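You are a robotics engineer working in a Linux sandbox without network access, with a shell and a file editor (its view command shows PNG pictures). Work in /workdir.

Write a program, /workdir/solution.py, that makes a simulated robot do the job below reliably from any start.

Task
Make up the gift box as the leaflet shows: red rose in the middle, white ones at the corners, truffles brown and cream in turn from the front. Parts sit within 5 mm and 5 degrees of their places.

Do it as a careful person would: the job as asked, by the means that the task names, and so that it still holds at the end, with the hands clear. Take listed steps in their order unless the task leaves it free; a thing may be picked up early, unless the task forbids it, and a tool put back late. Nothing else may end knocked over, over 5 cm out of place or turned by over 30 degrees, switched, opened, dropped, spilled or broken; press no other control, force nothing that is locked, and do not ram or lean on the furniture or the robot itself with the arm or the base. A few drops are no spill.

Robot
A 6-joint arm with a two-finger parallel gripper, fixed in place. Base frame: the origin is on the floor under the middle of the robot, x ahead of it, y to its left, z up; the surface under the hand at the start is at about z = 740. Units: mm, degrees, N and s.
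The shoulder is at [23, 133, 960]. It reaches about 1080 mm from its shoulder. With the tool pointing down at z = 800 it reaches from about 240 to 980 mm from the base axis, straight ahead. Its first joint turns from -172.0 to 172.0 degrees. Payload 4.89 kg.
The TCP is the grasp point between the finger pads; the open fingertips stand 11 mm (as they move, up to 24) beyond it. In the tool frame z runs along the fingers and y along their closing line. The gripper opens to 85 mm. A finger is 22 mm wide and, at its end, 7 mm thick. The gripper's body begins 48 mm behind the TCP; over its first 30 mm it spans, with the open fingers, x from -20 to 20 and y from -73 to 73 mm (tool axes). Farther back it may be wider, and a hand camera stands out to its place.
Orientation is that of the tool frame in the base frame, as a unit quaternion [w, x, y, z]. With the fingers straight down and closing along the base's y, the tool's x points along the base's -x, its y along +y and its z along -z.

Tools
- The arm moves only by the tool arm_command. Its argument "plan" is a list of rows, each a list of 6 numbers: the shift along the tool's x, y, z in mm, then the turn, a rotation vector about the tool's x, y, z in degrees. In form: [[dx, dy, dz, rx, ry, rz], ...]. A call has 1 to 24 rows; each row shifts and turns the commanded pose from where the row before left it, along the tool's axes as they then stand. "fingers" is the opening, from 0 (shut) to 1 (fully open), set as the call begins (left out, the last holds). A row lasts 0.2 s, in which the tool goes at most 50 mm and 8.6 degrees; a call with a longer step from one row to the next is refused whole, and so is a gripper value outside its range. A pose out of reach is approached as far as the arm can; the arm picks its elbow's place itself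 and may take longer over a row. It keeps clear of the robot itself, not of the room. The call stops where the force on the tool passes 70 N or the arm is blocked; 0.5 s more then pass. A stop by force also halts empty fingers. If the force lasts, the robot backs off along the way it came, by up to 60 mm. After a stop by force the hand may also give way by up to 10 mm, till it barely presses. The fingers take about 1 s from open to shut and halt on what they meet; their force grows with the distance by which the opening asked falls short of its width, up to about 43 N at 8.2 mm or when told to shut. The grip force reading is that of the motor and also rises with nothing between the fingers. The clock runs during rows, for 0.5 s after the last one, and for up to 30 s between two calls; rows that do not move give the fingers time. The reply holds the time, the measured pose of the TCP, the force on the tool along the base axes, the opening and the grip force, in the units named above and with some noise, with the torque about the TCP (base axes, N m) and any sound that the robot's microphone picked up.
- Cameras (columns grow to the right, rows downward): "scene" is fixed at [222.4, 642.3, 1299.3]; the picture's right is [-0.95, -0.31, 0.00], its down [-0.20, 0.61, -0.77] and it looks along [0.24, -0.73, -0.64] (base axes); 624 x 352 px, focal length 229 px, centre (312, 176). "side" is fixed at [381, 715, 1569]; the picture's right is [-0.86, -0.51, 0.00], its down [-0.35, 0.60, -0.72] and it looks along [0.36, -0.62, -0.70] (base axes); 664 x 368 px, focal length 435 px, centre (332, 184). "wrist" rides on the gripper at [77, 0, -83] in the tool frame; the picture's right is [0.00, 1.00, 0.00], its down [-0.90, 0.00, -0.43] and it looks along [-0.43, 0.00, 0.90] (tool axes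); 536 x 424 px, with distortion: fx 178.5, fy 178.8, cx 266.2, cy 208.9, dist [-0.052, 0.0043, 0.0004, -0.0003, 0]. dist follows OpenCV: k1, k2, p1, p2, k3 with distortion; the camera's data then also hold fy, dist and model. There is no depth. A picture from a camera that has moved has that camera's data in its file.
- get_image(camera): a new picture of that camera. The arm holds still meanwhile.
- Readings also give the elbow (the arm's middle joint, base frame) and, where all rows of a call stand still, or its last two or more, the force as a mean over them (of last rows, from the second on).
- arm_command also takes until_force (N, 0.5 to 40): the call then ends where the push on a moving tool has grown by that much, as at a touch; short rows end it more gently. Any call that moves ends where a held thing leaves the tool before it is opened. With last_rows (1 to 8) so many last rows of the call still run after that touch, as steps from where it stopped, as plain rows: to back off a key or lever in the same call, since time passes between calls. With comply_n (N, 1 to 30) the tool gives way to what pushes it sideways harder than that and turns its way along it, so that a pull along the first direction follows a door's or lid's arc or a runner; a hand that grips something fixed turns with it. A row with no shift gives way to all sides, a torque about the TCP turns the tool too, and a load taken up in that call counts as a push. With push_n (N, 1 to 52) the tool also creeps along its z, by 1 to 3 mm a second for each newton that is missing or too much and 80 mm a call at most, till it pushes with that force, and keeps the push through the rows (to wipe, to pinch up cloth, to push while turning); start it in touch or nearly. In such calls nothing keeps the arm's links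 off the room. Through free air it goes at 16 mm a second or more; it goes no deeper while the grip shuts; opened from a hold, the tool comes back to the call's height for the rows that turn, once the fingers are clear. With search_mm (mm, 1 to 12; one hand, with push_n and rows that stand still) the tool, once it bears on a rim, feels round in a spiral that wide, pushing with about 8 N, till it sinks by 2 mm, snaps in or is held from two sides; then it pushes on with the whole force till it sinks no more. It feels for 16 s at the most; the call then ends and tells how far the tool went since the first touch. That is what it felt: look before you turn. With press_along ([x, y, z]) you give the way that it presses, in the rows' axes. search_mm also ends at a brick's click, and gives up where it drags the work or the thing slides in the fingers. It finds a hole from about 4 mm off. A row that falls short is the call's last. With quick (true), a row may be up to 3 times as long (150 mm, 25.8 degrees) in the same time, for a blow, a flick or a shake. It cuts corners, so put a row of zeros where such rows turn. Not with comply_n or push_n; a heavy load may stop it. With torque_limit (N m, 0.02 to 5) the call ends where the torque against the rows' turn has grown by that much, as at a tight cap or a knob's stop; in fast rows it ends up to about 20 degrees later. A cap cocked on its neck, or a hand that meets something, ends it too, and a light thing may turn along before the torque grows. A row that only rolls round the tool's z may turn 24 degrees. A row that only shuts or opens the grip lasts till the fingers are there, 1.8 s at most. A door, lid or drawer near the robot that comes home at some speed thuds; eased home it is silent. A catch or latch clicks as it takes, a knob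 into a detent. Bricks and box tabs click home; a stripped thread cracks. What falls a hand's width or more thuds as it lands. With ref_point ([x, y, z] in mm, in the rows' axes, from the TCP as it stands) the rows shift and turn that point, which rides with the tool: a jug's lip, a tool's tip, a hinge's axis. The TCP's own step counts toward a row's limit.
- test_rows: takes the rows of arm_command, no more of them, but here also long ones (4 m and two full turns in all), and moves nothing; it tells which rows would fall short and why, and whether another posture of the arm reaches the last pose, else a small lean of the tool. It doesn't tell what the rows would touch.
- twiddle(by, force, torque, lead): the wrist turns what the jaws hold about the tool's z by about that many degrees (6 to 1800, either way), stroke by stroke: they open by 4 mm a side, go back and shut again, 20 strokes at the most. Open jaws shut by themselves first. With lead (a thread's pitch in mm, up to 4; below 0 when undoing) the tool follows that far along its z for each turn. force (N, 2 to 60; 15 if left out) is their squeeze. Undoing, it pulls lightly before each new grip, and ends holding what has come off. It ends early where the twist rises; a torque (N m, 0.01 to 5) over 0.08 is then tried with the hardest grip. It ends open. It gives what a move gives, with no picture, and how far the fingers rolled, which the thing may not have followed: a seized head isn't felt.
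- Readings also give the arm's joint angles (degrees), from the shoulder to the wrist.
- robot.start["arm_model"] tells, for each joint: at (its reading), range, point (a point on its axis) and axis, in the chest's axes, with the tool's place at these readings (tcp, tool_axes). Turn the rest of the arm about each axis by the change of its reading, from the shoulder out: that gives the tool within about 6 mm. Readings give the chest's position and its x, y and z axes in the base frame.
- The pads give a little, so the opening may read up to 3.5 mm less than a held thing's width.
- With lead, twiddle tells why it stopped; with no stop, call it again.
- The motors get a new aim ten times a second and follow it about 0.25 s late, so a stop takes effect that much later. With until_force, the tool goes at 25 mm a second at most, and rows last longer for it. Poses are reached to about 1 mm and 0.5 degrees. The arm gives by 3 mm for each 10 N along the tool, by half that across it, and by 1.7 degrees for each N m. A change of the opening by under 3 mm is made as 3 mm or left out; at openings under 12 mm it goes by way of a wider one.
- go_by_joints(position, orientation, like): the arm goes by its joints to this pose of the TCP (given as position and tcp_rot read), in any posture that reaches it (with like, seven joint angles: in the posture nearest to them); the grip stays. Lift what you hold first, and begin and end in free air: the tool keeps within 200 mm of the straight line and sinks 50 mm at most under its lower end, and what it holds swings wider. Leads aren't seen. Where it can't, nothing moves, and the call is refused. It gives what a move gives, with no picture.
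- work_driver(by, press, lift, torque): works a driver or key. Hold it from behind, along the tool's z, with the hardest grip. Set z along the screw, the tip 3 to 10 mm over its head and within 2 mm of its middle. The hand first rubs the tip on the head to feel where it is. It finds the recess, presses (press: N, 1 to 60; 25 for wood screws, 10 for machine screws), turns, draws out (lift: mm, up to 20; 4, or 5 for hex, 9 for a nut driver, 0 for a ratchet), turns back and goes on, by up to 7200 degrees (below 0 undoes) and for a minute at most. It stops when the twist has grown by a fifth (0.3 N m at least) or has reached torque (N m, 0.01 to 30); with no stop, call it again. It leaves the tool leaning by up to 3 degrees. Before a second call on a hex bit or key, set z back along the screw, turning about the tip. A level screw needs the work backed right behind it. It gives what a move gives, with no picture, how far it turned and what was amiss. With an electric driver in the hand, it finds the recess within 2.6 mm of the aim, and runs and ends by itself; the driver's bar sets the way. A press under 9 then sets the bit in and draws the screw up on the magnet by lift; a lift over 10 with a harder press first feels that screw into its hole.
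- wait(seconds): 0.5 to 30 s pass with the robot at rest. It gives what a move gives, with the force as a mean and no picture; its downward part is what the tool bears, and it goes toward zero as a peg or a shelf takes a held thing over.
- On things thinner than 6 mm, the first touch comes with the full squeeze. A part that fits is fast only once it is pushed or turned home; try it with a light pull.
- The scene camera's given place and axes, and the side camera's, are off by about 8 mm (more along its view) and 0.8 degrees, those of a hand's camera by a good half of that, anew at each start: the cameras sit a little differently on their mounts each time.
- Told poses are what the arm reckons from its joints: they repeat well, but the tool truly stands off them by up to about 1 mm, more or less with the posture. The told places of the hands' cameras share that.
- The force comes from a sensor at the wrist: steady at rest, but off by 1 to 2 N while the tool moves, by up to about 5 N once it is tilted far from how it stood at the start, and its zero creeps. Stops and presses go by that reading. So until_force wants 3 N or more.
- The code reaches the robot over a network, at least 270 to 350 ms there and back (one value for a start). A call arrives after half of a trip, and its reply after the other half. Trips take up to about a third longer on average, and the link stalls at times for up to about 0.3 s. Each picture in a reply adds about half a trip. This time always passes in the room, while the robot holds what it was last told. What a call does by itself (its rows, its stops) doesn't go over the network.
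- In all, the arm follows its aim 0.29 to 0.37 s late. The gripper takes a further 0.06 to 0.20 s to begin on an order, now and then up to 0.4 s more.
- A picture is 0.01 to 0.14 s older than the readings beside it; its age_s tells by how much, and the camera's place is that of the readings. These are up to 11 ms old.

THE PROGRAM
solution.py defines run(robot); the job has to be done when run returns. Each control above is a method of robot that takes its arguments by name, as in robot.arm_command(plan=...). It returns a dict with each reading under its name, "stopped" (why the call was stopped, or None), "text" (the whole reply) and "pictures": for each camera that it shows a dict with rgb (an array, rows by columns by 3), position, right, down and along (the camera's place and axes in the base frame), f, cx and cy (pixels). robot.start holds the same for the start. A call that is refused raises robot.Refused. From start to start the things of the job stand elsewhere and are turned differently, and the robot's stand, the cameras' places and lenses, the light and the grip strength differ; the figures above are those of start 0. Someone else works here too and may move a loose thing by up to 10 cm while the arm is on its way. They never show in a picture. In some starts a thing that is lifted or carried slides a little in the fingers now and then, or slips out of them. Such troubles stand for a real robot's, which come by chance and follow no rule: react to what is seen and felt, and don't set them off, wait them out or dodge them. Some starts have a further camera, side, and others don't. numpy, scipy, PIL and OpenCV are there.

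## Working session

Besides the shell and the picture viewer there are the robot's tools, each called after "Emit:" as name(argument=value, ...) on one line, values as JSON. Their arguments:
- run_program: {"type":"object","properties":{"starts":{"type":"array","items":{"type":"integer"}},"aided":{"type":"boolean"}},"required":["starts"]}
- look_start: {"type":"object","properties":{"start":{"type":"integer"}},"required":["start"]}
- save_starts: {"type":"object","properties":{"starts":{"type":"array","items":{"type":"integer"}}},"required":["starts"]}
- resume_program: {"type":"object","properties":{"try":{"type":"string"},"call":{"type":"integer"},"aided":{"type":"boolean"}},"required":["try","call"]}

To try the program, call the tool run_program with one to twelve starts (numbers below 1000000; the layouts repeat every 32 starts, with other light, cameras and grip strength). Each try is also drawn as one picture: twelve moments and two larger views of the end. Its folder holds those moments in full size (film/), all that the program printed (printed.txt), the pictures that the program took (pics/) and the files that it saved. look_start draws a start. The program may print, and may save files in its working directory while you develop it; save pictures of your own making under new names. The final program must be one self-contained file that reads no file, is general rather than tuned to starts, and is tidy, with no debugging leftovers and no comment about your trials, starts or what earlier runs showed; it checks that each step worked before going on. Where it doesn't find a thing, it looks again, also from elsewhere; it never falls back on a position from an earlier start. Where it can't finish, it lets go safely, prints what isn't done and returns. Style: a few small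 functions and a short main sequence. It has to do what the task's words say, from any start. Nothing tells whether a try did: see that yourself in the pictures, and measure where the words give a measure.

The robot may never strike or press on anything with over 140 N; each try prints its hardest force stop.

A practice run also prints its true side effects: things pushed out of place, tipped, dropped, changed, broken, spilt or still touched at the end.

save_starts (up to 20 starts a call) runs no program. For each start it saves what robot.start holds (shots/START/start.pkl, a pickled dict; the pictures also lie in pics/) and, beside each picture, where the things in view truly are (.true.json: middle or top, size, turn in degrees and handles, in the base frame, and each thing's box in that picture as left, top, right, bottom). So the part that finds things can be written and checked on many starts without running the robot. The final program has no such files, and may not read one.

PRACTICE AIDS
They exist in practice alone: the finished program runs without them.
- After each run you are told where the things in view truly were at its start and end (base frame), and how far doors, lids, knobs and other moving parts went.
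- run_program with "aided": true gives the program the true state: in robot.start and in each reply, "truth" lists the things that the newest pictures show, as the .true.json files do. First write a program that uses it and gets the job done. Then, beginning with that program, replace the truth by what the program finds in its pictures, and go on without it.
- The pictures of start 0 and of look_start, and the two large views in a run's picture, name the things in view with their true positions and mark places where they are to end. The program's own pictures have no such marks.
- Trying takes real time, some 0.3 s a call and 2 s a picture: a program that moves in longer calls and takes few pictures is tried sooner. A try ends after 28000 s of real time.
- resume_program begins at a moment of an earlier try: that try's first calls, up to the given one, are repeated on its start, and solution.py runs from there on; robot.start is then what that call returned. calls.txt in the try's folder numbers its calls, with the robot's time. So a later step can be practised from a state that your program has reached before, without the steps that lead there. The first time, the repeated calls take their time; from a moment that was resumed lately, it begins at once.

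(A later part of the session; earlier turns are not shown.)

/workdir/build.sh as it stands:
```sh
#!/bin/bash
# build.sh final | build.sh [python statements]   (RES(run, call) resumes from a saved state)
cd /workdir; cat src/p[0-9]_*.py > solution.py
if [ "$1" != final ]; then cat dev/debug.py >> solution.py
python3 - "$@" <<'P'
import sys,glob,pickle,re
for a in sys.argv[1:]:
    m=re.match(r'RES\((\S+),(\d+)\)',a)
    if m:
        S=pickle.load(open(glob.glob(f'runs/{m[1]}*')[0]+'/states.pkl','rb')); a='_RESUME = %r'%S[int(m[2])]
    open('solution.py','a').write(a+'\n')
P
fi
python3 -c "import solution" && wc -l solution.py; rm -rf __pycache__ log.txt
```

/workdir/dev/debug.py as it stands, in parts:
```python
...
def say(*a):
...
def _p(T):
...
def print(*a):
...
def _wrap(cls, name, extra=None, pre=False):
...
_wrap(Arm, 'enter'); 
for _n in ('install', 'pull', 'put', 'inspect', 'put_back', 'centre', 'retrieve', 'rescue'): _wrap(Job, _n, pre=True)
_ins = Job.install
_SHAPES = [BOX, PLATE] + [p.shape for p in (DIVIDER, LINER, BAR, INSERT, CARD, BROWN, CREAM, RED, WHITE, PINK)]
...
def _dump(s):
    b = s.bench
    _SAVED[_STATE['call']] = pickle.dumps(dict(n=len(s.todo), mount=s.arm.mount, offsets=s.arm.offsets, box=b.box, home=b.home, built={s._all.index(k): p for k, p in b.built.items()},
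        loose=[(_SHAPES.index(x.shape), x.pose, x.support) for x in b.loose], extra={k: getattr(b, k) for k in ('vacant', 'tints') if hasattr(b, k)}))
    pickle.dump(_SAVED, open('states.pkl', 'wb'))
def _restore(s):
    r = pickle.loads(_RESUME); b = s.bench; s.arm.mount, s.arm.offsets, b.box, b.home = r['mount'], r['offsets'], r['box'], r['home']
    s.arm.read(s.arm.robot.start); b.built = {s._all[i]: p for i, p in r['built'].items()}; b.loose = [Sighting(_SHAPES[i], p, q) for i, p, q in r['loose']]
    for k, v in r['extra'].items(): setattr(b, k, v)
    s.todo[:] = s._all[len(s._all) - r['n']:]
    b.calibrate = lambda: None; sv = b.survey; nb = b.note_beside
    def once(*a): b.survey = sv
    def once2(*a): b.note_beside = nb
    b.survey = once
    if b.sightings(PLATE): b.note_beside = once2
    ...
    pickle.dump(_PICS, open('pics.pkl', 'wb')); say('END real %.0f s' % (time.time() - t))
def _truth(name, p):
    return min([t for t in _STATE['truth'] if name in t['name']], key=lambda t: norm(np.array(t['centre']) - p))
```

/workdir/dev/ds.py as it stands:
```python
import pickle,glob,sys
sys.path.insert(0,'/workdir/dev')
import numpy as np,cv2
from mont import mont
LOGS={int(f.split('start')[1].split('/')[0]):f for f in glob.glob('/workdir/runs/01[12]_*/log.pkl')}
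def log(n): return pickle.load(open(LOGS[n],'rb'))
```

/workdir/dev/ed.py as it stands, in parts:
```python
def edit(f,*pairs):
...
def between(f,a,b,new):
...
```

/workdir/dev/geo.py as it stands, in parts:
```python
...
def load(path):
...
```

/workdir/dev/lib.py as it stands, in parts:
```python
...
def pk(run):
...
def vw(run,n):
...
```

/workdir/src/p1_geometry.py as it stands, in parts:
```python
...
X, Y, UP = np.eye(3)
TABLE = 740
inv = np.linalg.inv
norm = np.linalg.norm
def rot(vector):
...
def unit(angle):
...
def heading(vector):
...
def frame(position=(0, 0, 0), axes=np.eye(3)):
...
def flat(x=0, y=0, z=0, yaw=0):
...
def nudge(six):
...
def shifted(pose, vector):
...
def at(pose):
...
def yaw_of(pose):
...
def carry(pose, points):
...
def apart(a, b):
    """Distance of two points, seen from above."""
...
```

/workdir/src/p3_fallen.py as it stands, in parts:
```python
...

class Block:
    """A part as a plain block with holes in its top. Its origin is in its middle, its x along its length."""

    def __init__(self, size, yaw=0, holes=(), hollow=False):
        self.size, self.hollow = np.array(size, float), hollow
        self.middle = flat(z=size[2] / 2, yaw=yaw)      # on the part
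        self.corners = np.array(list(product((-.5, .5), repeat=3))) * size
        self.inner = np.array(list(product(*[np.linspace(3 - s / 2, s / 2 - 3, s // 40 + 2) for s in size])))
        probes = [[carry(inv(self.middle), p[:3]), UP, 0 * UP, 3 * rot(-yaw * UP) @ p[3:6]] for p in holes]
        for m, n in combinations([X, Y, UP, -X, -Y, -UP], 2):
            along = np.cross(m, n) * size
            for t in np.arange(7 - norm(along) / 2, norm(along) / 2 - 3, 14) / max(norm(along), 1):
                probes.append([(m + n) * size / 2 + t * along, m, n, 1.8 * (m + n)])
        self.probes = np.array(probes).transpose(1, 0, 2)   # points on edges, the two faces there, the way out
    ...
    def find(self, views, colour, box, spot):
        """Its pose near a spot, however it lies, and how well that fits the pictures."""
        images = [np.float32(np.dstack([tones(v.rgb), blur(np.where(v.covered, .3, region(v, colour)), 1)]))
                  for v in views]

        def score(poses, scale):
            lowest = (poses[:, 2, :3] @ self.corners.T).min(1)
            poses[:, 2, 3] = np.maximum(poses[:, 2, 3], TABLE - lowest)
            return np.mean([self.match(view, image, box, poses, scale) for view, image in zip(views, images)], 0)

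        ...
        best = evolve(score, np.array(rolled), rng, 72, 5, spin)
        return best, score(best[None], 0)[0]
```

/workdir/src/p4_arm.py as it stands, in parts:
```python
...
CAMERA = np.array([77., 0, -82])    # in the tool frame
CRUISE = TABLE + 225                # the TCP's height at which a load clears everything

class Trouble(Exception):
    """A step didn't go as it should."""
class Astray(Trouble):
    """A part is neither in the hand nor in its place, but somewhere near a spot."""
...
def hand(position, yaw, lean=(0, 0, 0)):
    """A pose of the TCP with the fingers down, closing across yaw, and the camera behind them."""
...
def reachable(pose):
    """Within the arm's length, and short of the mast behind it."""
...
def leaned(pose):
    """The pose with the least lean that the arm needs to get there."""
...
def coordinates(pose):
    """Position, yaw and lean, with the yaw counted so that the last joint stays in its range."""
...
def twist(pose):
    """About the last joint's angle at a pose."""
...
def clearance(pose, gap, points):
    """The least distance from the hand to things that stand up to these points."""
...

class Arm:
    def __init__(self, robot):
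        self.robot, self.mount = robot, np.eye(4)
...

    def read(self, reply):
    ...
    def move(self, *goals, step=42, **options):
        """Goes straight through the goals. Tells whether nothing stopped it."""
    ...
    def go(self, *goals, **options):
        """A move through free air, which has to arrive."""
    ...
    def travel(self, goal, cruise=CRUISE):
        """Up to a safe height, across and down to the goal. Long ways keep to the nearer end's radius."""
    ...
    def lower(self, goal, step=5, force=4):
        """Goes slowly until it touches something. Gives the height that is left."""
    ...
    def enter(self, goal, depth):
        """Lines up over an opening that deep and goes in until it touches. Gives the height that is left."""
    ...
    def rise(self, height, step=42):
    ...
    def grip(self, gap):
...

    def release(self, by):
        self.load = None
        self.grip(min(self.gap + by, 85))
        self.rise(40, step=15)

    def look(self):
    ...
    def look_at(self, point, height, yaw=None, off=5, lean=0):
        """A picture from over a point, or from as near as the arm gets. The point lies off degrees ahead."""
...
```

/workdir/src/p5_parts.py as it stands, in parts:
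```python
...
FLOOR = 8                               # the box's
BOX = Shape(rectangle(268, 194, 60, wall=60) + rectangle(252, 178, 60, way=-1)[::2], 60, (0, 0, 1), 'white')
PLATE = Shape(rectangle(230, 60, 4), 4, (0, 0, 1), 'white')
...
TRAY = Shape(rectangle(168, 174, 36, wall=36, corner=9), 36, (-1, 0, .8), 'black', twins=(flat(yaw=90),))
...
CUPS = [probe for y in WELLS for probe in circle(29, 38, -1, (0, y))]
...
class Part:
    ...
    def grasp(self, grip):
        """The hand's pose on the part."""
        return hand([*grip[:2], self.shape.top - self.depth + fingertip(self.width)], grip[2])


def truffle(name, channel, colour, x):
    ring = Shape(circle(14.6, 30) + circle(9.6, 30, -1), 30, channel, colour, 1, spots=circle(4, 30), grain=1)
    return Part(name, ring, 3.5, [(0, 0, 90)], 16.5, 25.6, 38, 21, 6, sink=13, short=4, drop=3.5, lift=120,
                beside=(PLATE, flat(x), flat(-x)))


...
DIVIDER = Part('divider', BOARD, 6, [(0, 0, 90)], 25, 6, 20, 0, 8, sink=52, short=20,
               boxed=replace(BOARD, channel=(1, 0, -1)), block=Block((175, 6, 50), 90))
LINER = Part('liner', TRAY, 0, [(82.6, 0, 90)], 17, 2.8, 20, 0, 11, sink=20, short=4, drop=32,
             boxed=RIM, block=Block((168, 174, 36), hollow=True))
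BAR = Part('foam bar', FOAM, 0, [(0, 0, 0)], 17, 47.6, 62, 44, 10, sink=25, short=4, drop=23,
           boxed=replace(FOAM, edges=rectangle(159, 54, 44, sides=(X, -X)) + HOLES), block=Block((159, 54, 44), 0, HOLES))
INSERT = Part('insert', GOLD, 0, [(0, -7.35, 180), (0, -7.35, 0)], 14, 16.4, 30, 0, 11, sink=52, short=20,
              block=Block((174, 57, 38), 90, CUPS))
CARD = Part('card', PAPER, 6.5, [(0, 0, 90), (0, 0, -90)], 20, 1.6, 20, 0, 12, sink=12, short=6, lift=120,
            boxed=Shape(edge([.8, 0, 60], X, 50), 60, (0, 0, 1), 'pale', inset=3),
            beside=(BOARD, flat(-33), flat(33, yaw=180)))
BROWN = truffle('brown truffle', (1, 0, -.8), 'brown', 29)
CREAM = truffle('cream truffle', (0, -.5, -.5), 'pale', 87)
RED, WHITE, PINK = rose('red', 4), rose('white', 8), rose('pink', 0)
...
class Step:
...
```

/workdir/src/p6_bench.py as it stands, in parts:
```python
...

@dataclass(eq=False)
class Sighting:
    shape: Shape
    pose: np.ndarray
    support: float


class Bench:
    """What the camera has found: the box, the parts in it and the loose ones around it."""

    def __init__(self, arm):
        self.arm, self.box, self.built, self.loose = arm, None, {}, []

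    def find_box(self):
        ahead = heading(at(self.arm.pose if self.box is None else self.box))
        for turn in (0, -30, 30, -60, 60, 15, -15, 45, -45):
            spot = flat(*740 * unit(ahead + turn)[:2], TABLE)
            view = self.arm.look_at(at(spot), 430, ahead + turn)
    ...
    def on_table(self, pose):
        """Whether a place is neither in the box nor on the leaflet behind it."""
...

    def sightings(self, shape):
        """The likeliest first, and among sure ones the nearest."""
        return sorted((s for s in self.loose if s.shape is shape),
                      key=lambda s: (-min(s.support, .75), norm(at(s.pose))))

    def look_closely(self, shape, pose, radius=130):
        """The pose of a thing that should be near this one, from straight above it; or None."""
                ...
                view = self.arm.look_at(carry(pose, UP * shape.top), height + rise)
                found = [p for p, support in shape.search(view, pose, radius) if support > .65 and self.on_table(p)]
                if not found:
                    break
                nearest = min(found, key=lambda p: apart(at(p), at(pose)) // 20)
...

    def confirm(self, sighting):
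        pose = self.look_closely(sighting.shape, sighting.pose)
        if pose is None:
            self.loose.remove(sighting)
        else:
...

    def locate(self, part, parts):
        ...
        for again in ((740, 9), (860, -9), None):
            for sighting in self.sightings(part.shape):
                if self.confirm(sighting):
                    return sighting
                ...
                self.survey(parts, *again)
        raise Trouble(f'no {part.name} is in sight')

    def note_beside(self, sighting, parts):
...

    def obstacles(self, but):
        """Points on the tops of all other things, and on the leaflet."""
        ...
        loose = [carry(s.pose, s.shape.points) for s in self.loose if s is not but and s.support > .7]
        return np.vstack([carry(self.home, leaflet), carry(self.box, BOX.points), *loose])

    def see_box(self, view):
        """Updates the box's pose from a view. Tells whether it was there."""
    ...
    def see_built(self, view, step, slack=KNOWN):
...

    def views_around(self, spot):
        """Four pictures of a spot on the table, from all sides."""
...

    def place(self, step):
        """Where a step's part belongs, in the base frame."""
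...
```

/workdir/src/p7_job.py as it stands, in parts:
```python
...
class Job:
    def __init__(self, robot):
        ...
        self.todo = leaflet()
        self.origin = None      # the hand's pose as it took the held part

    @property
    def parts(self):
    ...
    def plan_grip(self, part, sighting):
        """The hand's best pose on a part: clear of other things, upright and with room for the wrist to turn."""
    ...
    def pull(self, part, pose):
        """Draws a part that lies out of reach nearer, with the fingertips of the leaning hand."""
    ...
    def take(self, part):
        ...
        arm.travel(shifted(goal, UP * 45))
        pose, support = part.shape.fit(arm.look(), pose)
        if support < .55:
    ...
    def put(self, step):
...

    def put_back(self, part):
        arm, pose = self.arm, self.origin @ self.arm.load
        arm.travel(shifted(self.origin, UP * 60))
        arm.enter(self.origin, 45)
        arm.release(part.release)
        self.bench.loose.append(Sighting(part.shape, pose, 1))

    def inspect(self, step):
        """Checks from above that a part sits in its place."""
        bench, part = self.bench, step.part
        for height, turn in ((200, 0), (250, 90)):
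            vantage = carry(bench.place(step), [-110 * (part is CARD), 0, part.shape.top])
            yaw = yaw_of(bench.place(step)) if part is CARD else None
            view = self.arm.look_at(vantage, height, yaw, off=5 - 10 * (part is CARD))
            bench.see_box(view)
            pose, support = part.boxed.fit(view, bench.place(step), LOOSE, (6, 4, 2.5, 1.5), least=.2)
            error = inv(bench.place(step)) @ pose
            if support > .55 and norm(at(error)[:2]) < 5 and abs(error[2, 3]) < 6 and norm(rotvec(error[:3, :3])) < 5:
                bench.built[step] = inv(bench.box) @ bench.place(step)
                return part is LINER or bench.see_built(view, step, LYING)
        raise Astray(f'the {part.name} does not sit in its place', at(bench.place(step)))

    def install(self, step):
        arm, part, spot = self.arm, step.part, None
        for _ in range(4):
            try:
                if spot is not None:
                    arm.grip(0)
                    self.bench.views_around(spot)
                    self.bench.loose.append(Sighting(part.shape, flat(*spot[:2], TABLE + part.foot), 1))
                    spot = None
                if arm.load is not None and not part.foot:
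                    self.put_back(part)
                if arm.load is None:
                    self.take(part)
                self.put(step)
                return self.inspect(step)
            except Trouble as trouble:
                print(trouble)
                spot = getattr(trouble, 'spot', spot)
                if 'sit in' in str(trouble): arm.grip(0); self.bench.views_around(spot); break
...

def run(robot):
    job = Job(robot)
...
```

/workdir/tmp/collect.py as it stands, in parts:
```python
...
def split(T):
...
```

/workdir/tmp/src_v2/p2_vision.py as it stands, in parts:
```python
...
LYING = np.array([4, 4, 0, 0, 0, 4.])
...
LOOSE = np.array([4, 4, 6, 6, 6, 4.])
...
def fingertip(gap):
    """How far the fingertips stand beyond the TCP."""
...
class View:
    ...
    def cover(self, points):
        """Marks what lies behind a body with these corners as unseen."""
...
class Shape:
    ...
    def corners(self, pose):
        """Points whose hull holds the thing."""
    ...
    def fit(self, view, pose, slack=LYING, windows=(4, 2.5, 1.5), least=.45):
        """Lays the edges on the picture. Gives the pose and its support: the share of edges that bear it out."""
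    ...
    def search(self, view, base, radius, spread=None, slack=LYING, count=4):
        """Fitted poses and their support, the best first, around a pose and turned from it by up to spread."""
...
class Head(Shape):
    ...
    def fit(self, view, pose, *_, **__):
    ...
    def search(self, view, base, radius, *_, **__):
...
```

```bash
cd /workdir && cat tmp/exp.py; cat tmp/t.py; cat dev/lib.py dev/show.py dev/ed.py; ls runs
```

```text
def _drop(job, step, rng, lo, hi):
    arm, bench, part = job.arm, job.bench, step.part
    job.take(part); say('TAKEN', part.name)
    a = arm.pose; place = bench.place(step)
    goal = shifted(place, UP * (TABLE + part.lift - place[2, 3])) @ inv(arm.load)
    ca, cb = coordinates(a), coordinates(goal); ca[2] = cb[2]
    f = max(rng.uniform(lo, hi), 0)
    q = ca + f * (cb - ca); load = arm.load
    arm.go(hand(ca[:3], ca[3], ca[4:])); arm.go(hand(q[:3], q[3], q[4:]))
    spot = at(arm.pose @ load); arm.load = None; arm.grip(min(arm.gap + 12, 85)); arm.rise(60); arm.grip(0)
    c = _STATE['call']; bench.views_around(spot)
    _DROPS.append(dict(name=part.name, spot=spot, call=c, f=f, loose=[(_SHAPES.index(x.shape), x.pose, x.support) for x in bench.loose])); pickle.dump(_DROPS, open('drops.pkl', 'wb'))
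    t = _truth(part.name.split()[-1], spot)
    if t['tilt'] < 3 and t['foot_top_z'][0] < 742 and part is not DIVIDER:
        bench.loose.append(Sighting(part.shape, flat(*t['centre'][:2], TABLE, t['yaw']), 1)); return True
_DROPS = []
def _exp(robot):
    job = Job(robot); arm, bench = job.arm, job.bench
    rng = np.random.default_rng(int(robot.start['pictures']['wrist']['rgb'].sum()))
    bench.calibrate(); bench.survey(job.parts); S = job.todo
    for i, lo, hi in ((0, -.3, .95), (2, .4, .9), (1, .05, .8), (5, .45, .85)):
        try:
            for _ in range(2):
                if not _drop(job, S[i], rng, lo, hi): break
        except Trouble as t: print(t); arm.load = None
_run = _exp
exec(open('dev/lib.py').read())
SH=[BOX, PLATE] + [p.shape for p in (DIVIDER, LINER, BAR, INSERT, CARD, BROWN, CREAM, RED, WHITE, PINK)]
PARTS={p.name:p for p in (DIVIDER, LINER, BAR, INSERT, CARD, BROWN, CREAM, RED, WHITE, PINK)}
HAND = [[12, y, 26] for y in (-16, 16)] + [[22, y, -45] for y in (-75, 75)]
for a in sys.argv[2:]: exec(a)
def wire(view, pose, C, im, s=1):
    uv = ((view.project(carry(pose, C)) + .5) * s - .5)
    for i in range(8):
        for b in (1, 2, 4):
            if not i & b: cv2.line(im, tuple((uv[i] * 8).astype(int)), tuple((uv[i | b] * 8).astype(int)), (0, 0, 255) if i & 1 else (255, 255, 0), 1, cv2.LINE_AA, 3)
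    return im
ims=[];lab=[]
for d in sorted(glob.glob('runs/023*')+glob.glob('runs/027*')):
    run=d[5:]; d,P=pk(run); s=run[-2:]
    for D in pickle.load(open(d+'/drops.pkl','rb')):
        if 'rose' in D['name'] or D['name'][0] not in sys.argv[1]: continue
        part=PARTS[D['name']]; ns=[k for k in P if k>D['call']][:4]; V=[vw(run,n) for n in ns]; r=V[0][1]; V=[v for v,_ in V]
        for v in V:
            v.cover(carry(v.tool,HAND))
            for i,p,q in D['loose']:
                if SH[i] is part.shape and q>.7 and part is BAR: v.cover(part.shape.corners(p))
            for nme,p in r['built']:
                if nme==part.name: v.cover(part.shape.corners(r['box']@p))
        t0=time.time(); pose,sc=part.block.find(V,part.shape.colour,r['box'],D['spot']); c=carry(pose,UP*(6 if part is INSERT else 0))
        t=min([t for t in r['truth'] if D['name'].split()[-1] in t['name']],key=lambda t:apart(t['centre'],c))
        ti=np.degrees(np.arccos(pose[2,2])); tt=t['tilt']
        if part is not INSERT: ti,tt=min(ti,180-ti),min(tt,180-tt)
        bad=norm(c-t['centre'])>4.5 or abs(ti-tt)>4
        print('%s%s %s%.2f'%(part.name[0],s,'BAD e%.0f t%.0f/%d '%(norm(c-t['centre']),ti,tt) if bad else '',sc),end='; ')
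        v=V[0]; u=v.project(np.array(t['centre'])).astype(int); im=np.pad(wire(v,pose,part.block.corners,draw(v,None,None,s=1)),((130,130),(130,130),(0,0)))[u[1]+30:u[1]+230,u[0]+30:u[0]+230]
        if bad: ims.append(im); lab.append('%s:%d'%(s,ns[0]))
print('%.1fs'%(time.time()-t0))
if ims: mont(ims,8,'tmp/a%s.png'%sys.argv[1],1,lab)
import sys,glob,pickle,time
sys.path.insert(0,'/workdir/dev')
for f in sorted(glob.glob('/workdir/src/p[0-9]_*.py')): exec(compile(open(f).read(),f,'exec'))
from ds import LOGS,log,mont
np.set_printoptions(precision=2,suppress=True,linewidth=160)
def tpose(t): return flat(*t['centre'][:2],t['foot_top_z'][0],t['yaw'])
def draw(view,shape,pose,im=None,s=2,col=(0,255,255)):
    if im is None: im=cv2.resize(view.rgb[...,::-1].clip(0,255).astype(np.uint8),None,fx=s,fy=s,interpolation=cv2.INTER_CUBIC)
    if shape is None: return im
    t=Trace(view,shape,pose,1.5); P=carry(pose,t.points); ok=(abs(t.misfit(pose))<1)&(t.strength>.5)
    for u,o,se in zip(view.project(P),ok,t.seen): cv2.circle(im,tuple(((u+.5)*s-.5).round().astype(int)),1,col if o else (0,0,255) if se else (255,0,0),-1)
    return im
import json
def old(run,pic,gap=30):
    f=glob.glob(f'/workdir/runs/{run}_*/pics/{pic:03d}_wrist.png')[0]; c=json.load(open(f[:-4]+'.json')); c['rgb']=cv2.imread(f)[...,::-1].copy(); c['dist']=np.array(c['dist'])
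    v=View(c,np.eye(4),gap,nudge(np.load('/workdir/tmp/m0.npy')))
    C=frame([77,0,-83],np.array([[0,1,0],[-.903,0,-.43],[-.43,0,.903]]).T); v.tool=v.told@inv(C); return v
def rect(v,plane,r,g=.2,grid=10,crop=None):
    rgb,_=v.top_view(plane,r,g); im=np.ascontiguousarray(rgb[::-1,:,::-1].clip(0,255).astype(np.uint8)); c=im.shape[0]//2
    for x in range(-200,201,grid):
        for y in range(-200,201,grid): cv2.drawMarker(im,(int(round(c+x/g)),int(round(c-y/g))),(0,0,255) if x==0 or y==0 else (255,0,0),0,4)
    return im if crop is None else im[c-int(crop/g):c+int(crop/g)]
_PK={}
def pk(run):
    d=glob.glob(f'/workdir/runs/{run}*')[0]
    if d not in _PK: _PK[d]=pickle.load(open(d+'/pics.pkl','rb'))
    return d,_PK[d]
def vw(run,n):
    d,P=pk(run); r=P[n]; f=sorted(glob.glob(f'{d}/pics/*_wrist.png'),key=lambda f:int(f.split('/')[-1].split('_')[0]))[1+list(P).index(n)]; c=json.load(open(f[:-4]+'.json')); c['rgb']=cv2.imread(f)[...,::-1].copy(); c['dist']=np.array(c['dist'])
    return View(c,r['tool'],r['gap'],r['mount']),r
exec(open('dev/lib.py').read())
# show.py cols scale crop run:call[:PART] ...   (nearest picture at or after the call)
cols,s=int(sys.argv[1]),float(sys.argv[2]); x0,y0,x1,y1=map(int,sys.argv[3].split(',')) if sys.argv[3]!='-' else (0,0,536,300)
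ims=[];lab=[]
for a in sys.argv[4:]:
    f=a.split(':'); run=f[0] if '_' in f[0] else RUN+'_start'+f[0]; RUN=run.split('_')[0]
    n=min(k for k in pk(run)[1] if k>=int(f[1])); v,r=vw(run,n); im=draw(v,None,None,s=s)
    if len(f)>2:
        if f[2]=='BOX': im=draw(v,BOX,r['box'],im,s=s)
        elif r['held'] is not None: im=draw(v,eval(f[2]).shape,v.tool@r['held'],im,s=s)
    ims.append(im[int(y0*s):int(y1*s),int(x0*s):int(x1*s)]); lab.append(run.split('start')[1]+':%d'%n)
mont(ims,cols,'tmp/a.png',1,lab)
def edit(f,*pairs):
    s=open(f).read()
    for a,b in zip(pairs[::2],pairs[1::2]):
        assert s.count(a)==1,(s.count(a),a)
        s=s.replace(a,b)
    open(f,'w').write(s)
def between(f,a,b,new):
    s=open(f).read(); i=s.index(a); j=s.index(b,i+1) if b else len(s); open(f,'w').write(s[:i]+new+s[j:])
002_start1
004_start0
005_start0
006_start0
007_start0
008_start0
009_start0
011_start61
012_start34
012_start40
012_start41
012_start47
012_start53
012_start56
012_start60
013_start56
014_start56
015_start32
015_start33
016_start32
016_start33
016_start35
016_start36
016_start37
016_start38
017_start32
017_start33
017_start35
017_start36
017_start37
017_start38
018_start39
018_start42
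018_start43
018_start44
018_start45
018_start46
019_start43
020_start43
020_start44
020_start45
020_start46
021_start43
022_start43
023_start44
023_start48
023_start49
023_start50
023_start51
023_start52
023_start54
023_start55
024_start43
025_start43
026_start43
027_start57
027_start58
027_start59
027_start62
027_start63
027_start66
027_start72
```

```bash
cd /workdir && cp -r src tmp/src_v3 && cat > tmp/e.py <<'EOF'
exec(open('dev/ed.py').read())
edit('src/p3_fallen.py',
'''class Block:
    """A part as a plain block with holes in its top. Its origin is in its middle, its x along its length."""

    def __init__(self, size, yaw=0, holes=(), hollow=False):
        self.size, self.hollow = np.array(size, float), hollow
''','''@dataclass
class Hold:
    """A way to hold a block."""
    start: np.ndarray       # the hand's pose on it as the fingers begin to close
    end: np.ndarray         # and once they have turned it flush with their pads
    width: float
    opening: float
    cost: float


class Block:
    """A part as a plain block with holes in its top. Its origin is in its middle, its x along its length."""

    def __init__(self, size, yaw=0, holes=(), hollow=False, topsy=True):
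        self.size, self.hollow = np.array(size, float), hollow
        self.topsy = topsy                              # whether either face may be taken for its top
''',
'''        return best, score(best[None], 0)[0]
''','''        return best @ nudge([0, 0, 0, 180 * (self.topsy and best[2, 2] < 0), 0, 0]), score(best[None], 0)[0]

    def holds(self):
        """Across it from each of its long sides, or on each wall. A board may be swung up as the fingers close."""
        for side, x, pitch, yaw in product((0, 90, 180, 270), (0, 30, -30, 60, -60), (0, 20, -20), (0, 180)):
            width, height = np.roll(self.size[1:], side // 90)
            foot, sideways = frame(axes=rot(X * side)) @ flat(x, 0, -height / 2), side % 180 > 0
            if self.hollow:
                foot, width, height, sideways = flat(yaw=side) @ flat(x, 84, -self.size[2] / 2), 3, self.size[2], 0
            grasp = frame(UP * max(height - 24, height / 2 - 3), rot(Y * pitch)) @ hand(UP * fingertip(width), yaw)
            for swing, margin in product((0, 15, -15, 30, -30) if width == 6 else (0,), (12, 24)):
                opening = width + margin + 2 * height * np.sin(np.radians(abs(swing)))
                cost = 10 * sideways + abs(x) / 20 + abs(pitch) / 6 + abs(swing) / 12 - margin / 1.5
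                yield Hold(foot @ frame(axes=rot(X * swing)) @ grasp, foot @ grasp, width, opening, cost)
''')
edit('src/p4_arm.py',
'''CRUISE = TABLE''','''GRIPPER = [[12, y, 26] for y in (-16, 16)] + [[22, y, -45] for y in (-75, 75)]    # its outline when shut
CRUISE = TABLE''',
'''class Arm:
''','''def effort(pose, gap, points):
    """How awkward a pose of the hand is, by its lean, the wrist's twist and the lack of room."""
    lean, turn = norm(coordinates(pose)[4:]), abs(twist(pose))
    if lean > 66 or turn > 165 or not (reachable(pose) and reachable(pose @ flat(z=-45))):
        return np.inf
    return lean / 12 + turn / 60 - min(clearance(pose, gap, points), 12)


class Arm:
''',
'''    def release(self, by):
        self.load = None
        self.grip(min(self.gap + by, 85))
        self.rise(40, step=15)
''','''    def release(self, by):
        self.load = None
        self.grip(min(self.gap + by, 85))
        self.go(leaned(self.pose @ flat(z=-40)), step=15)
''')
edit('src/p5_parts.py','Block((174, 57, 38), 90, CUPS)','Block((174, 57, 38), 90, CUPS, topsy=False)')
edit('src/p6_bench.py',
'''        self.arm, self.box, self.built, self.loose = arm, None, {}, []
''','''        self.arm, self.box, self.built, self.loose = arm, None, {}, []
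        self.last = {}          # for each shape, where one was last looked for
''',
'''    def sightings(self, shape):''','''    def sightings(self, *shapes):''',
'''s for s in self.loose if s.shape is shape),''','''s for s in self.loose if s.shape in shapes),''',
'''                found = [p for p, support in shape.search(view, pose, radius) if support > .65 and self.on_table(p)]
''','''                found = [p for p, support in shape.search(view, pose, radius)
                         if support > .65 and self.on_table(p) == self.on_table(pose)]
''',
'''        pose = self.look_closely(sighting.shape, sighting.pose)
''','''        pose = self.look_closely(sighting.shape, sighting.pose)
        self.last[sighting.shape] = sighting.pose if pose is None else pose
''',
'''            for sighting in self.sightings(part.shape):
''','''            for sighting in self.sightings(part.shape, part.boxed):
''',
'''        raise Trouble(f'no {part.name} is in sight')
''','''        if part.block and part.shape in self.last:
            raise Astray(f'no {part.name} stands upright', at(self.last[part.shape]))
        raise Trouble(f'no {part.name} is in sight')
''',
'''    def obstacles(self, but):''','''    def obstacles(self, but=None):''',
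'''        return np.vstack([carry(self.home, leaflet), carry(self.box, BOX.points), *loose])
''','''        built = [carry(self.box @ pose, step.part.shape.points) for step, pose in self.built.items()]
        return np.vstack([carry(self.home, leaflet), carry(self.box, BOX.points), *loose, *built])
''')
between('src/p6_bench.py','    def views_around','    def place(','''    def view_from_side(self, spot, turn, side, shape):
        """A picture of a spot on the table, without the hand and the known things of a shape."""
        yaw = heading(spot) + turn
        view = self.arm.look_at(np.r_[spot[:2], TABLE] + 130 * side * unit(yaw + 90), 300, yaw, off=7)
        view.cover(carry(view.tool, GRIPPER))
        others = [s.pose for s in self.sightings(shape) if s.support > .7]
        for pose in others + [self.box @ pose for step, pose in self.built.items() if step.part.shape is shape]:
            view.cover(shape.corners(pose))
        return view

    def hunt(self, part, spot):
        """The pose of the middle of a part that has fallen near a spot."""
        self.arm.rise(40)
        self.arm.grip(0)
        self.see_box(self.arm.look_at(carry(self.box, UP * BOX.top), 260))
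        for turn in (45, 20, 70):
            views = [self.view_from_side(spot, turn - back, side, part.shape)
                     for back, side in ((0, 1), (0, -1), (90, -1), (90, 1))]
            middle, score = part.block.find(views, part.shape.colour, self.box, spot)
            if score > .7 and apart(at(middle), spot) < 90:
                return middle
            spot = at(middle)
        raise Trouble(f'the fallen {part.name} is not in sight')

''')
edit('src/p7_job.py',
'''        pose, support = part.shape.fit(arm.look(), pose)''','''        pose, support = sighting.shape.fit(arm.look(), pose)''')
between('src/p7_job.py','    def put_back(','    def inspect(','''    def put_back(self, part):
        arm, pose = self.arm, self.origin @ self.arm.load
        arm.travel(shifted(self.origin, UP * 60))
        arm.enter(self.origin, 45)
        arm.release(part.release)
        self.bench.loose.append(Sighting(part.shape, pose, 1))

    def stands_ready(self, part, middle):
        """Whether a fallen part stands so that it can be taken as usual. If so, it counts as loose again."""
        bench, pose = self.bench, middle @ inv(part.block.middle)
        shape, foot = (part.shape, part.foot) if bench.on_table(pose) else (part.boxed, FLOOR)
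        level = abs(middle[2, 0]) < .07 and middle[2, 2] > .96 and abs(pose[2, 3] - TABLE - foot) < 7
        if not level or not (bench.on_table(pose) or part is DIVIDER and apart(at(pose), at(bench.box)) < 25):
            return False
        sighting = Sighting(shape, flat(*at(middle)[:2], TABLE + foot, yaw_of(pose)), 1)
        bench.loose.append(sighting)
        if bench.confirm(sighting):
            goal = self.plan_grip(part, sighting)[0]
            if goal is None or clearance(goal, part.opening, bench.obstacles(but=sighting)) > 3:
                return True
            bench.loose.remove(sighting)
        return False

    def lift(self, part, middle):
        """Picks a fallen part up however it lies, by a hold that hasn't failed before."""
        arm, steps = self.arm, np.arange(-160, 161, 8)
        ground = [[middle[0, 3] + x, middle[1, 3] + y, TABLE - 10] for x in steps for y in steps]
        obstacles = np.vstack([self.bench.obstacles(), ground])

        def cost(hold):
            pose = middle @ hold.start
            failures = sum(norm(at(pose) - place) < 20 for place in self.misses)
            return hold.cost + effort(pose, hold.opening, obstacles) + 8 * failures

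        hold = min(part.block.holds(), key=cost)
        if cost(hold) == np.inf:
            return self.pull(part, middle @ inv(part.block.middle))
        goal = middle @ hold.start
        arm.grip(hold.opening)
        arm.travel(goal @ flat(z=-45))
        arm.move(goal @ flat(z=3), step=3, until_force=4)
        arm.go(arm.pose @ flat(z=-3))
        left = (inv(arm.pose) @ goal)[2, 3]
        if left < 14:
            arm.grip(max(hold.width - 10, 0))
            if arm.gap > .8 and arm.squeeze > 1.5 and abs(arm.gap - hold.width) < 9:
                arm.load = flat(z=left) @ inv(part.block.middle @ hold.end)
                return arm.rise(60, step=10)
        self.misses.append(at(goal))
        arm.release(hold.opening - arm.gap)
        raise Trouble(f'the grip missed the fallen {part.name}')

    def set_down(self, part):
        """Sets a held part down upright, or so that it comes a step nearer to that. Gives the spot.

        A block held by its top and bottom is tipped over. A board held by its edges is laid across a corner of the
        box, where the fingers get at its faces.
        """
        arm, bench, block = self.arm, self.bench, part.block
        on_block = inv(arm.load @ block.middle)
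        roll = 90 * round(np.degrees(np.arctan2(on_block[1, 2], -on_block[2, 2])) / 90)
        if part is not DIVIDER:
            roll -= np.clip(roll, -55, 55)
            places = [bench.last[TRAY] @ flat(yaw=yaw) for yaw in (0, 90, 180, 270)]
        else:
            place = flat(-94, 57, BOX.top, 45) if roll % 180 else flat(z=FLOOR)
            places = [bench.box @ place @ flat(yaw=yaw) for yaw in (0, 180)]
        turned, obstacles = frame(axes=rot(-X * roll)), bench.obstacles()
        turned[2, 3] = -carry(turned, block.corners)[:, 2].min()
        goal = min((place @ turned @ on_block for place in places), key=lambda p: effort(p, arm.gap + 10, obstacles))
        arm.travel(leaned(shifted(goal, UP * 65)))
        arm.lower(shifted(goal, -UP * 15), step=3, force=3)
        spot = at(arm.pose @ inv(on_block))
        arm.release(10)
        return spot

''')
between('src/p7_job.py','        raise Astray(f\'the {part.name} does not sit','def run(','''        return False

    def install(self, step):
        """Puts one part in its place, and gets it back where it goes astray."""
        arm, bench, part, spot = self.arm, self.bench, step.part, None
        for _ in range(24 if part.block else 6):
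            try:
                if arm.load is not None and part.block:
                    spot = self.set_down(part)
                elif spot is None:
                    if arm.load is None:
                        self.take(part)
                    self.put(step)
                    spot = at(bench.place(step))
                elif apart(spot, at(bench.place(step))) < 25 and self.inspect(step):
                    return
                elif part.block:
                    middle = bench.hunt(part, spot)
                    spot = None if self.stands_ready(part, middle) else at(middle)
                    if spot is not None:
                        self.lift(part, middle)
                else:
                    break
            except Trouble as trouble:
                print(trouble)
                spot = getattr(trouble, 'spot', spot)
        raise Trouble(f'the {part.name} does not sit in its place')


''')
edit('src/p7_job.py','''                return part is LINER or bench.see_built(view, step, LYING)
''','''                if part is not LINER:
                    bench.see_built(view, step, LYING)
                return True
''','''        self.origin = None      # the hand's pose as it took the held part
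''','''        self.origin = None      # the hand's pose as it took the held part
        self.misses = []        # where the hand failed to get hold of a fallen part
''')
edit('dev/debug.py',"'centre', 'retrieve', 'rescue'): _wrap(Job, _n, pre=True)","'lift', 'set_down'): _wrap(Job, _n, pre=True)\n_wrap(Bench, 'hunt', lambda s, p, *a: _tr(p)); _wrap(Job, 'stands_ready')",
"extra={k: getattr(b, k) for k in ('vacant', 'tints') if hasattr(b, k)}","last={_SHAPES.index(k): p for k, p in b.last.items() if k in _SHAPES}",
"    for k, v in r['extra'].items(): setattr(b, k, v)\n","    b.last = {_SHAPES[i]: p for i, p in r.get('last', {}).items()}\n",
"def _truth(name, p):","""def _tr(part):
    return [(np.round(t['centre']).tolist(), t['tilt']) for t in _STATE['truth'] or [] if part.name.split()[-1] in t['name']]
def _truth(name, p):""")
EOF
python3 tmp/e.py && ./build.sh && cat > tmp/t.py <<'EOF'
exec(open('dev/lib.py').read())
import os
SH=[BOX, PLATE] + [p.shape for p in (DIVIDER, LINER, BAR, INSERT, CARD, BROWN, CREAM, RED, WHITE, PINK)]
PARTS={p.name:p for p in (DIVIDER, LINER, BAR, INSERT, CARD, BROWN, CREAM, RED, WHITE, PINK)}
C=pickle.load(open('tmp/found.pkl','rb')) if os.path.exists('tmp/found.pkl') else {}
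for d in sorted(glob.glob('runs/023*')+glob.glob('runs/027*')):
    run=d[5:]; d,P=pk(run); s=run[-2:]
    for D in pickle.load(open(d+'/drops.pkl','rb')):
        if 'rose' in D['name'] or D['name'][0] not in sys.argv[1]: continue
        part=PARTS[D['name']]; ns=[k for k in P if k>D['call']][:4]; r=P[ns[0]]
        if (run,ns[0]) not in C:
            V=[vw(run,n)[0] for n in ns]
            for v in V:
                v.cover(carry(v.tool,GRIPPER))
                for i,p,q in D['loose']:
                    if SH[i] is part.shape and q>.7 and part is BAR: v.cover(part.shape.corners(p))
                for nme,p in r['built']:
                    if nme==part.name: v.cover(part.shape.corners(r['box']@p))
            res=part.block.find(V,part.shape.colour,r['box'],D['spot'])
            C=pickle.load(open('tmp/found.pkl','rb')) if os.path.exists('tmp/found.pkl') else {}
            C[run,ns[0]]=res; pickle.dump(C,open('tmp/found.pkl','wb'))
        middle,sc=C[run,ns[0]]
        b=Bench(None); b.box=b.home=r['box']; b.loose=[Sighting(SH[i],p,q) for i,p,q in D['loose']]; b.built={Step(PARTS[n],p):p for n,p in r['built']}
        steps=np.arange(-160,161,8); ob=np.vstack([b.obstacles(),[[middle[0, 3] + x, middle[1, 3] + y, TABLE - 10] for x in steps for y in steps]])
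        t0=time.time(); h=min(part.block.holds(),key=lambda h:h.cost+effort(middle@h.start,h.opening,ob)); g=middle@h.start
        print('%s%s:%d p%.0f t%.0f z%.0f -> w%d o%d x%.0f lean%.0f room%.0f e%.0f'%(part.name[0],s,ns[0],np.degrees(np.arcsin(middle[2,0])),np.degrees(np.arccos(middle[2,2])),middle[2,3]-740,h.width,h.opening,h.end[0,3],norm(coordinates(g)[4:]),clearance(g,h.opening,ob),effort(g,h.opening,ob)),end=' | ')
print('%.1fs'%(time.time()-t0))
EOF
(OMP_NUM_THREADS=1 python3 tmp/t.py dl > tmp/o1 & OMP_NUM_THREADS=1 python3 tmp/t.py fi > tmp/o2; wait); cat tmp/o1 tmp/o2
```

```text
1319 solution.py
d57:39 p0 t13 z34 -> w6 o30 x60 lean13 room23 e-10 | l57:89 p-0 t0 z18 -> w3 o27 x-0 lean0 room25 e-11 | d58:52 p0 t46 z35 -> w6 o30 x60 lean46 room22 e-7 | l58:102 p-0 t3 z76 -> w3 o27 x-84 lean3 room46 e-12 | d59:44 p0 t12 z33 -> w6 o30 x-60 lean12 room21 e-10 | l59:91 p0 t0 z77 -> w3 o27 x84 lean0 room14 e-12 | d62:45 p0 t61 z15 -> w6 o55 x60 lean46 room6 e-0 | l62:89 p-21 t21 z47 -> w3 o27 x-84 lean21 room13 e-10 | d63:45 p19 t75 z44 -> w50 o74 x0 lean24 room15 e-9 | l63:95 p1 t5 z86 -> w3 o27 x-84 lean5 room39 e-12 | d66:42 p-1 t2 z46 -> w6 o30 x-60 lean2 room4 e-3 | l66:92 p26 t26 z53 -> w3 o27 x84 lean26 room16 e-9 | d72:45 p22 t73 z48 -> w50 o74 x-30 lean29 room23 e-9 | 0.2s
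f44:147 p-0 t0 z22 -> w54 o78 x0 lean0 room37 e-11 | i44:173 p2 t40 z59 -> w57 o81 x0 lean40 room-11 e14 | f48:301 p0 t0 z22 -> w54 o78 x0 lean0 room24 e-12 | i48:326 p1 t40 z61 -> w57 o81 x0 lean40 room-3 e6 | f49:136 p0 t0 z22 -> w54 o78 x0 lean0 room27 e-12 | i49:161 p17 t17 z55 -> w57 o81 x67 lean3 room15 e-12 | f50:146 p-0 t2 z23 -> w54 o78 x0 lean2 room35 e-11 | i50:171 p-0 t40 z63 -> w57 o81 x0 lean40 room-11 e14 | i51:137 p-16 t17 z55 -> w57 o81 x-67 lean7 room12 e-11 | f52:134 p0 t1 z22 -> w54 o78 x0 lean1 room36 e-11 | i52:159 p-7 t7 z65 -> w57 o81 x-30 lean7 room12 e-11 | f54:140 p0 t0 z22 -> w54 o78 x0 lean0 room37 e-12 | i54:179 p-14 t14 z56 -> w57 o81 x-60 lean14 room10 e-9 | f55:127 p-0 t0 z22 -> w54 o78 x0 lean0 room37 e-11 | i55:149 p-18 t18 z55 -> w57 o81 x-60 lean18 room11 e-10 | f57:64 p14 t16 z48 -> w54 o78 x0 lean16 room40 e-11 | i57:142 p-17 t76 z56 -> w38 o62 x0 lean22 room9 e-7 | f58:77 p0 t0 z29 -> w54 o78 x30 lean0 room13 e-11 | i58:127 p-0 t3 z21 -> w57 o81 x0 lean3 room31 e-11 | i58:152 p5 t175 z27 -> w57 o81 x0 lean5 room35 e-11 | f59:69 p-20 t20 z55 -> w54 o78 x0 lean20 room15 e-9 | f62:67 p21 t32 z64 -> w54 o78 x0 lean32 room24 e-8 | i62:130 p11 t12 z41 -> w57 o81 x0 lean12 room40 e-11 | f63:70 p0 t14 z34 -> w54 o78 x0 lean14 room-11 e14 | i63:117 p-0 t2 z20 -> w57 o81 x0 lean2 room32 e-11 | i63:139 p0 t2 z20 -> w57 o81 x0 lean2 room14 e-12 | f66:67 p20 t27 z62 -> w54 o78 x0 lean27 room26 e-9 | i66:117 p13 t38 z51 -> w57 o81 x0 lean38 room14 e-8 | f72:70 p19 t20 z56 -> w54 o78 x0 lean20 room12 e-9 | i72:113 p-0 t1 z21 -> w57 o81 x0 lean1 room-7 e8 | i72:136 p-1 t2 z21 -> w57 o81 x0 lean2 room17 e-12 | 0.1s
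```

```bash
cd /workdir && python3 dev/show.py 3 1 - 023_start44:173 023_start44:175 023_start48:326 023_start50:171 027_start63:70 027_start72:113
```

```text
(no output)
```

View /workdir/tmp/a.png

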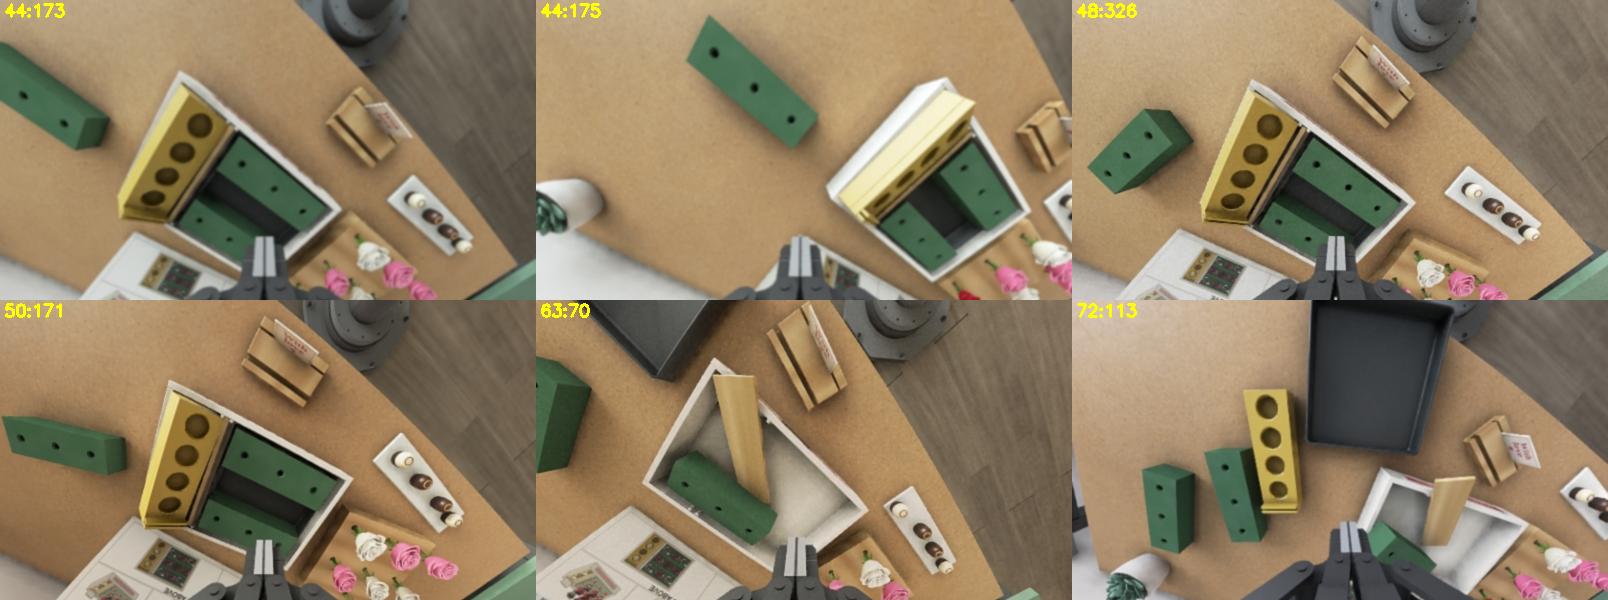

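```bash
cd /workdir && cat > tmp/e.py <<'EOF'
exec(open('dev/ed.py').read())
edit('src/p5_parts.py','''grip[2])

''','''grip[2])

    def holds(self):
        """All ways to hold its block, the usual ones among them."""
        usual = (inv(self.block.middle) @ self.grasp(grip) for grip in self.grips)
        return [*self.block.holds(), *(Hold(pose, pose, self.width, self.opening, -8) for pose in usual)]

''')
edit('src/p7_job.py','min(part.block.holds(), key=cost)','min(part.holds(), key=cost)',
'''        arm.move(goal @ flat(z=3), step=3, until_force=4)
''','''        if part is INSERT:      # its wells leave the fingers little play
            pose, support = part.shape.fit(arm.look(), middle @ inv(part.block.middle), LOOSE)
            goal = pose @ part.block.middle @ hold.start if support > .6 else goal
            arm.go(goal @ flat(z=-30), step=10)
        arm.move(goal @ flat(z=3), step=3, until_force=4)
''','if left < 14:','if left < 10:')
edit('dev/debug.py',"_wrap(Bench, 'hunt',","""_tv = Arm.travel
def _travel(s, goal, *a, **k):
    if norm(coordinates(goal)[4:]) > 20: say('   lean goal', _p(goal), 'tw %.0f' % twist(goal))
    return _tv(s, goal, *a, **k)
Arm.travel = _travel
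_wrap(Bench, 'hunt',""")
EOF
python3 tmp/e.py; cat > tmp/inj.py <<'EOF'
_put = Job.put; _DONE = set(); _RNG = []
def _inj(job, step):
    arm, bench, part = job.arm, job.bench, step.part
    if not _RNG: _RNG.append(np.random.default_rng(int(arm.robot.start['pictures']['wrist']['rgb'].sum())))
    rng = _RNG[0]; i = job._all.index(step)
    if i in _DONE or i not in _INJ: return _put(job, step)
    _DONE.add(i)
    if rng.random() > _INJ[i][2]: return _put(job, step)
    place = bench.place(step); load = arm.load
    goal = shifted(place, UP * (TABLE + part.lift - place[2, 3])) @ inv(load)
    ca, cb = coordinates(arm.pose), coordinates(leaned(goal)); ca[2] = cb[2]
    f = np.clip(rng.uniform(*_INJ[i][:2]), 0, 1); q = ca + f * (cb - ca)
    arm.go(leaned(hand(ca[:3], ca[3], ca[4:]))); arm.go(leaned(hand(q[:3], q[3], q[4:])))
    spot = at(arm.pose @ load); arm.load = None; arm.grip(min(arm.gap + 12, 85))
    raise Astray('inj %s %.2f' % (part.name[0], f), spot)
Job.put = _inj
EOF
./build.sh "$(cat tmp/inj.py)" "_INJ={0:(.1,1.05,1)}" "_LAST=1"
```

```text
1351 solution.py
```

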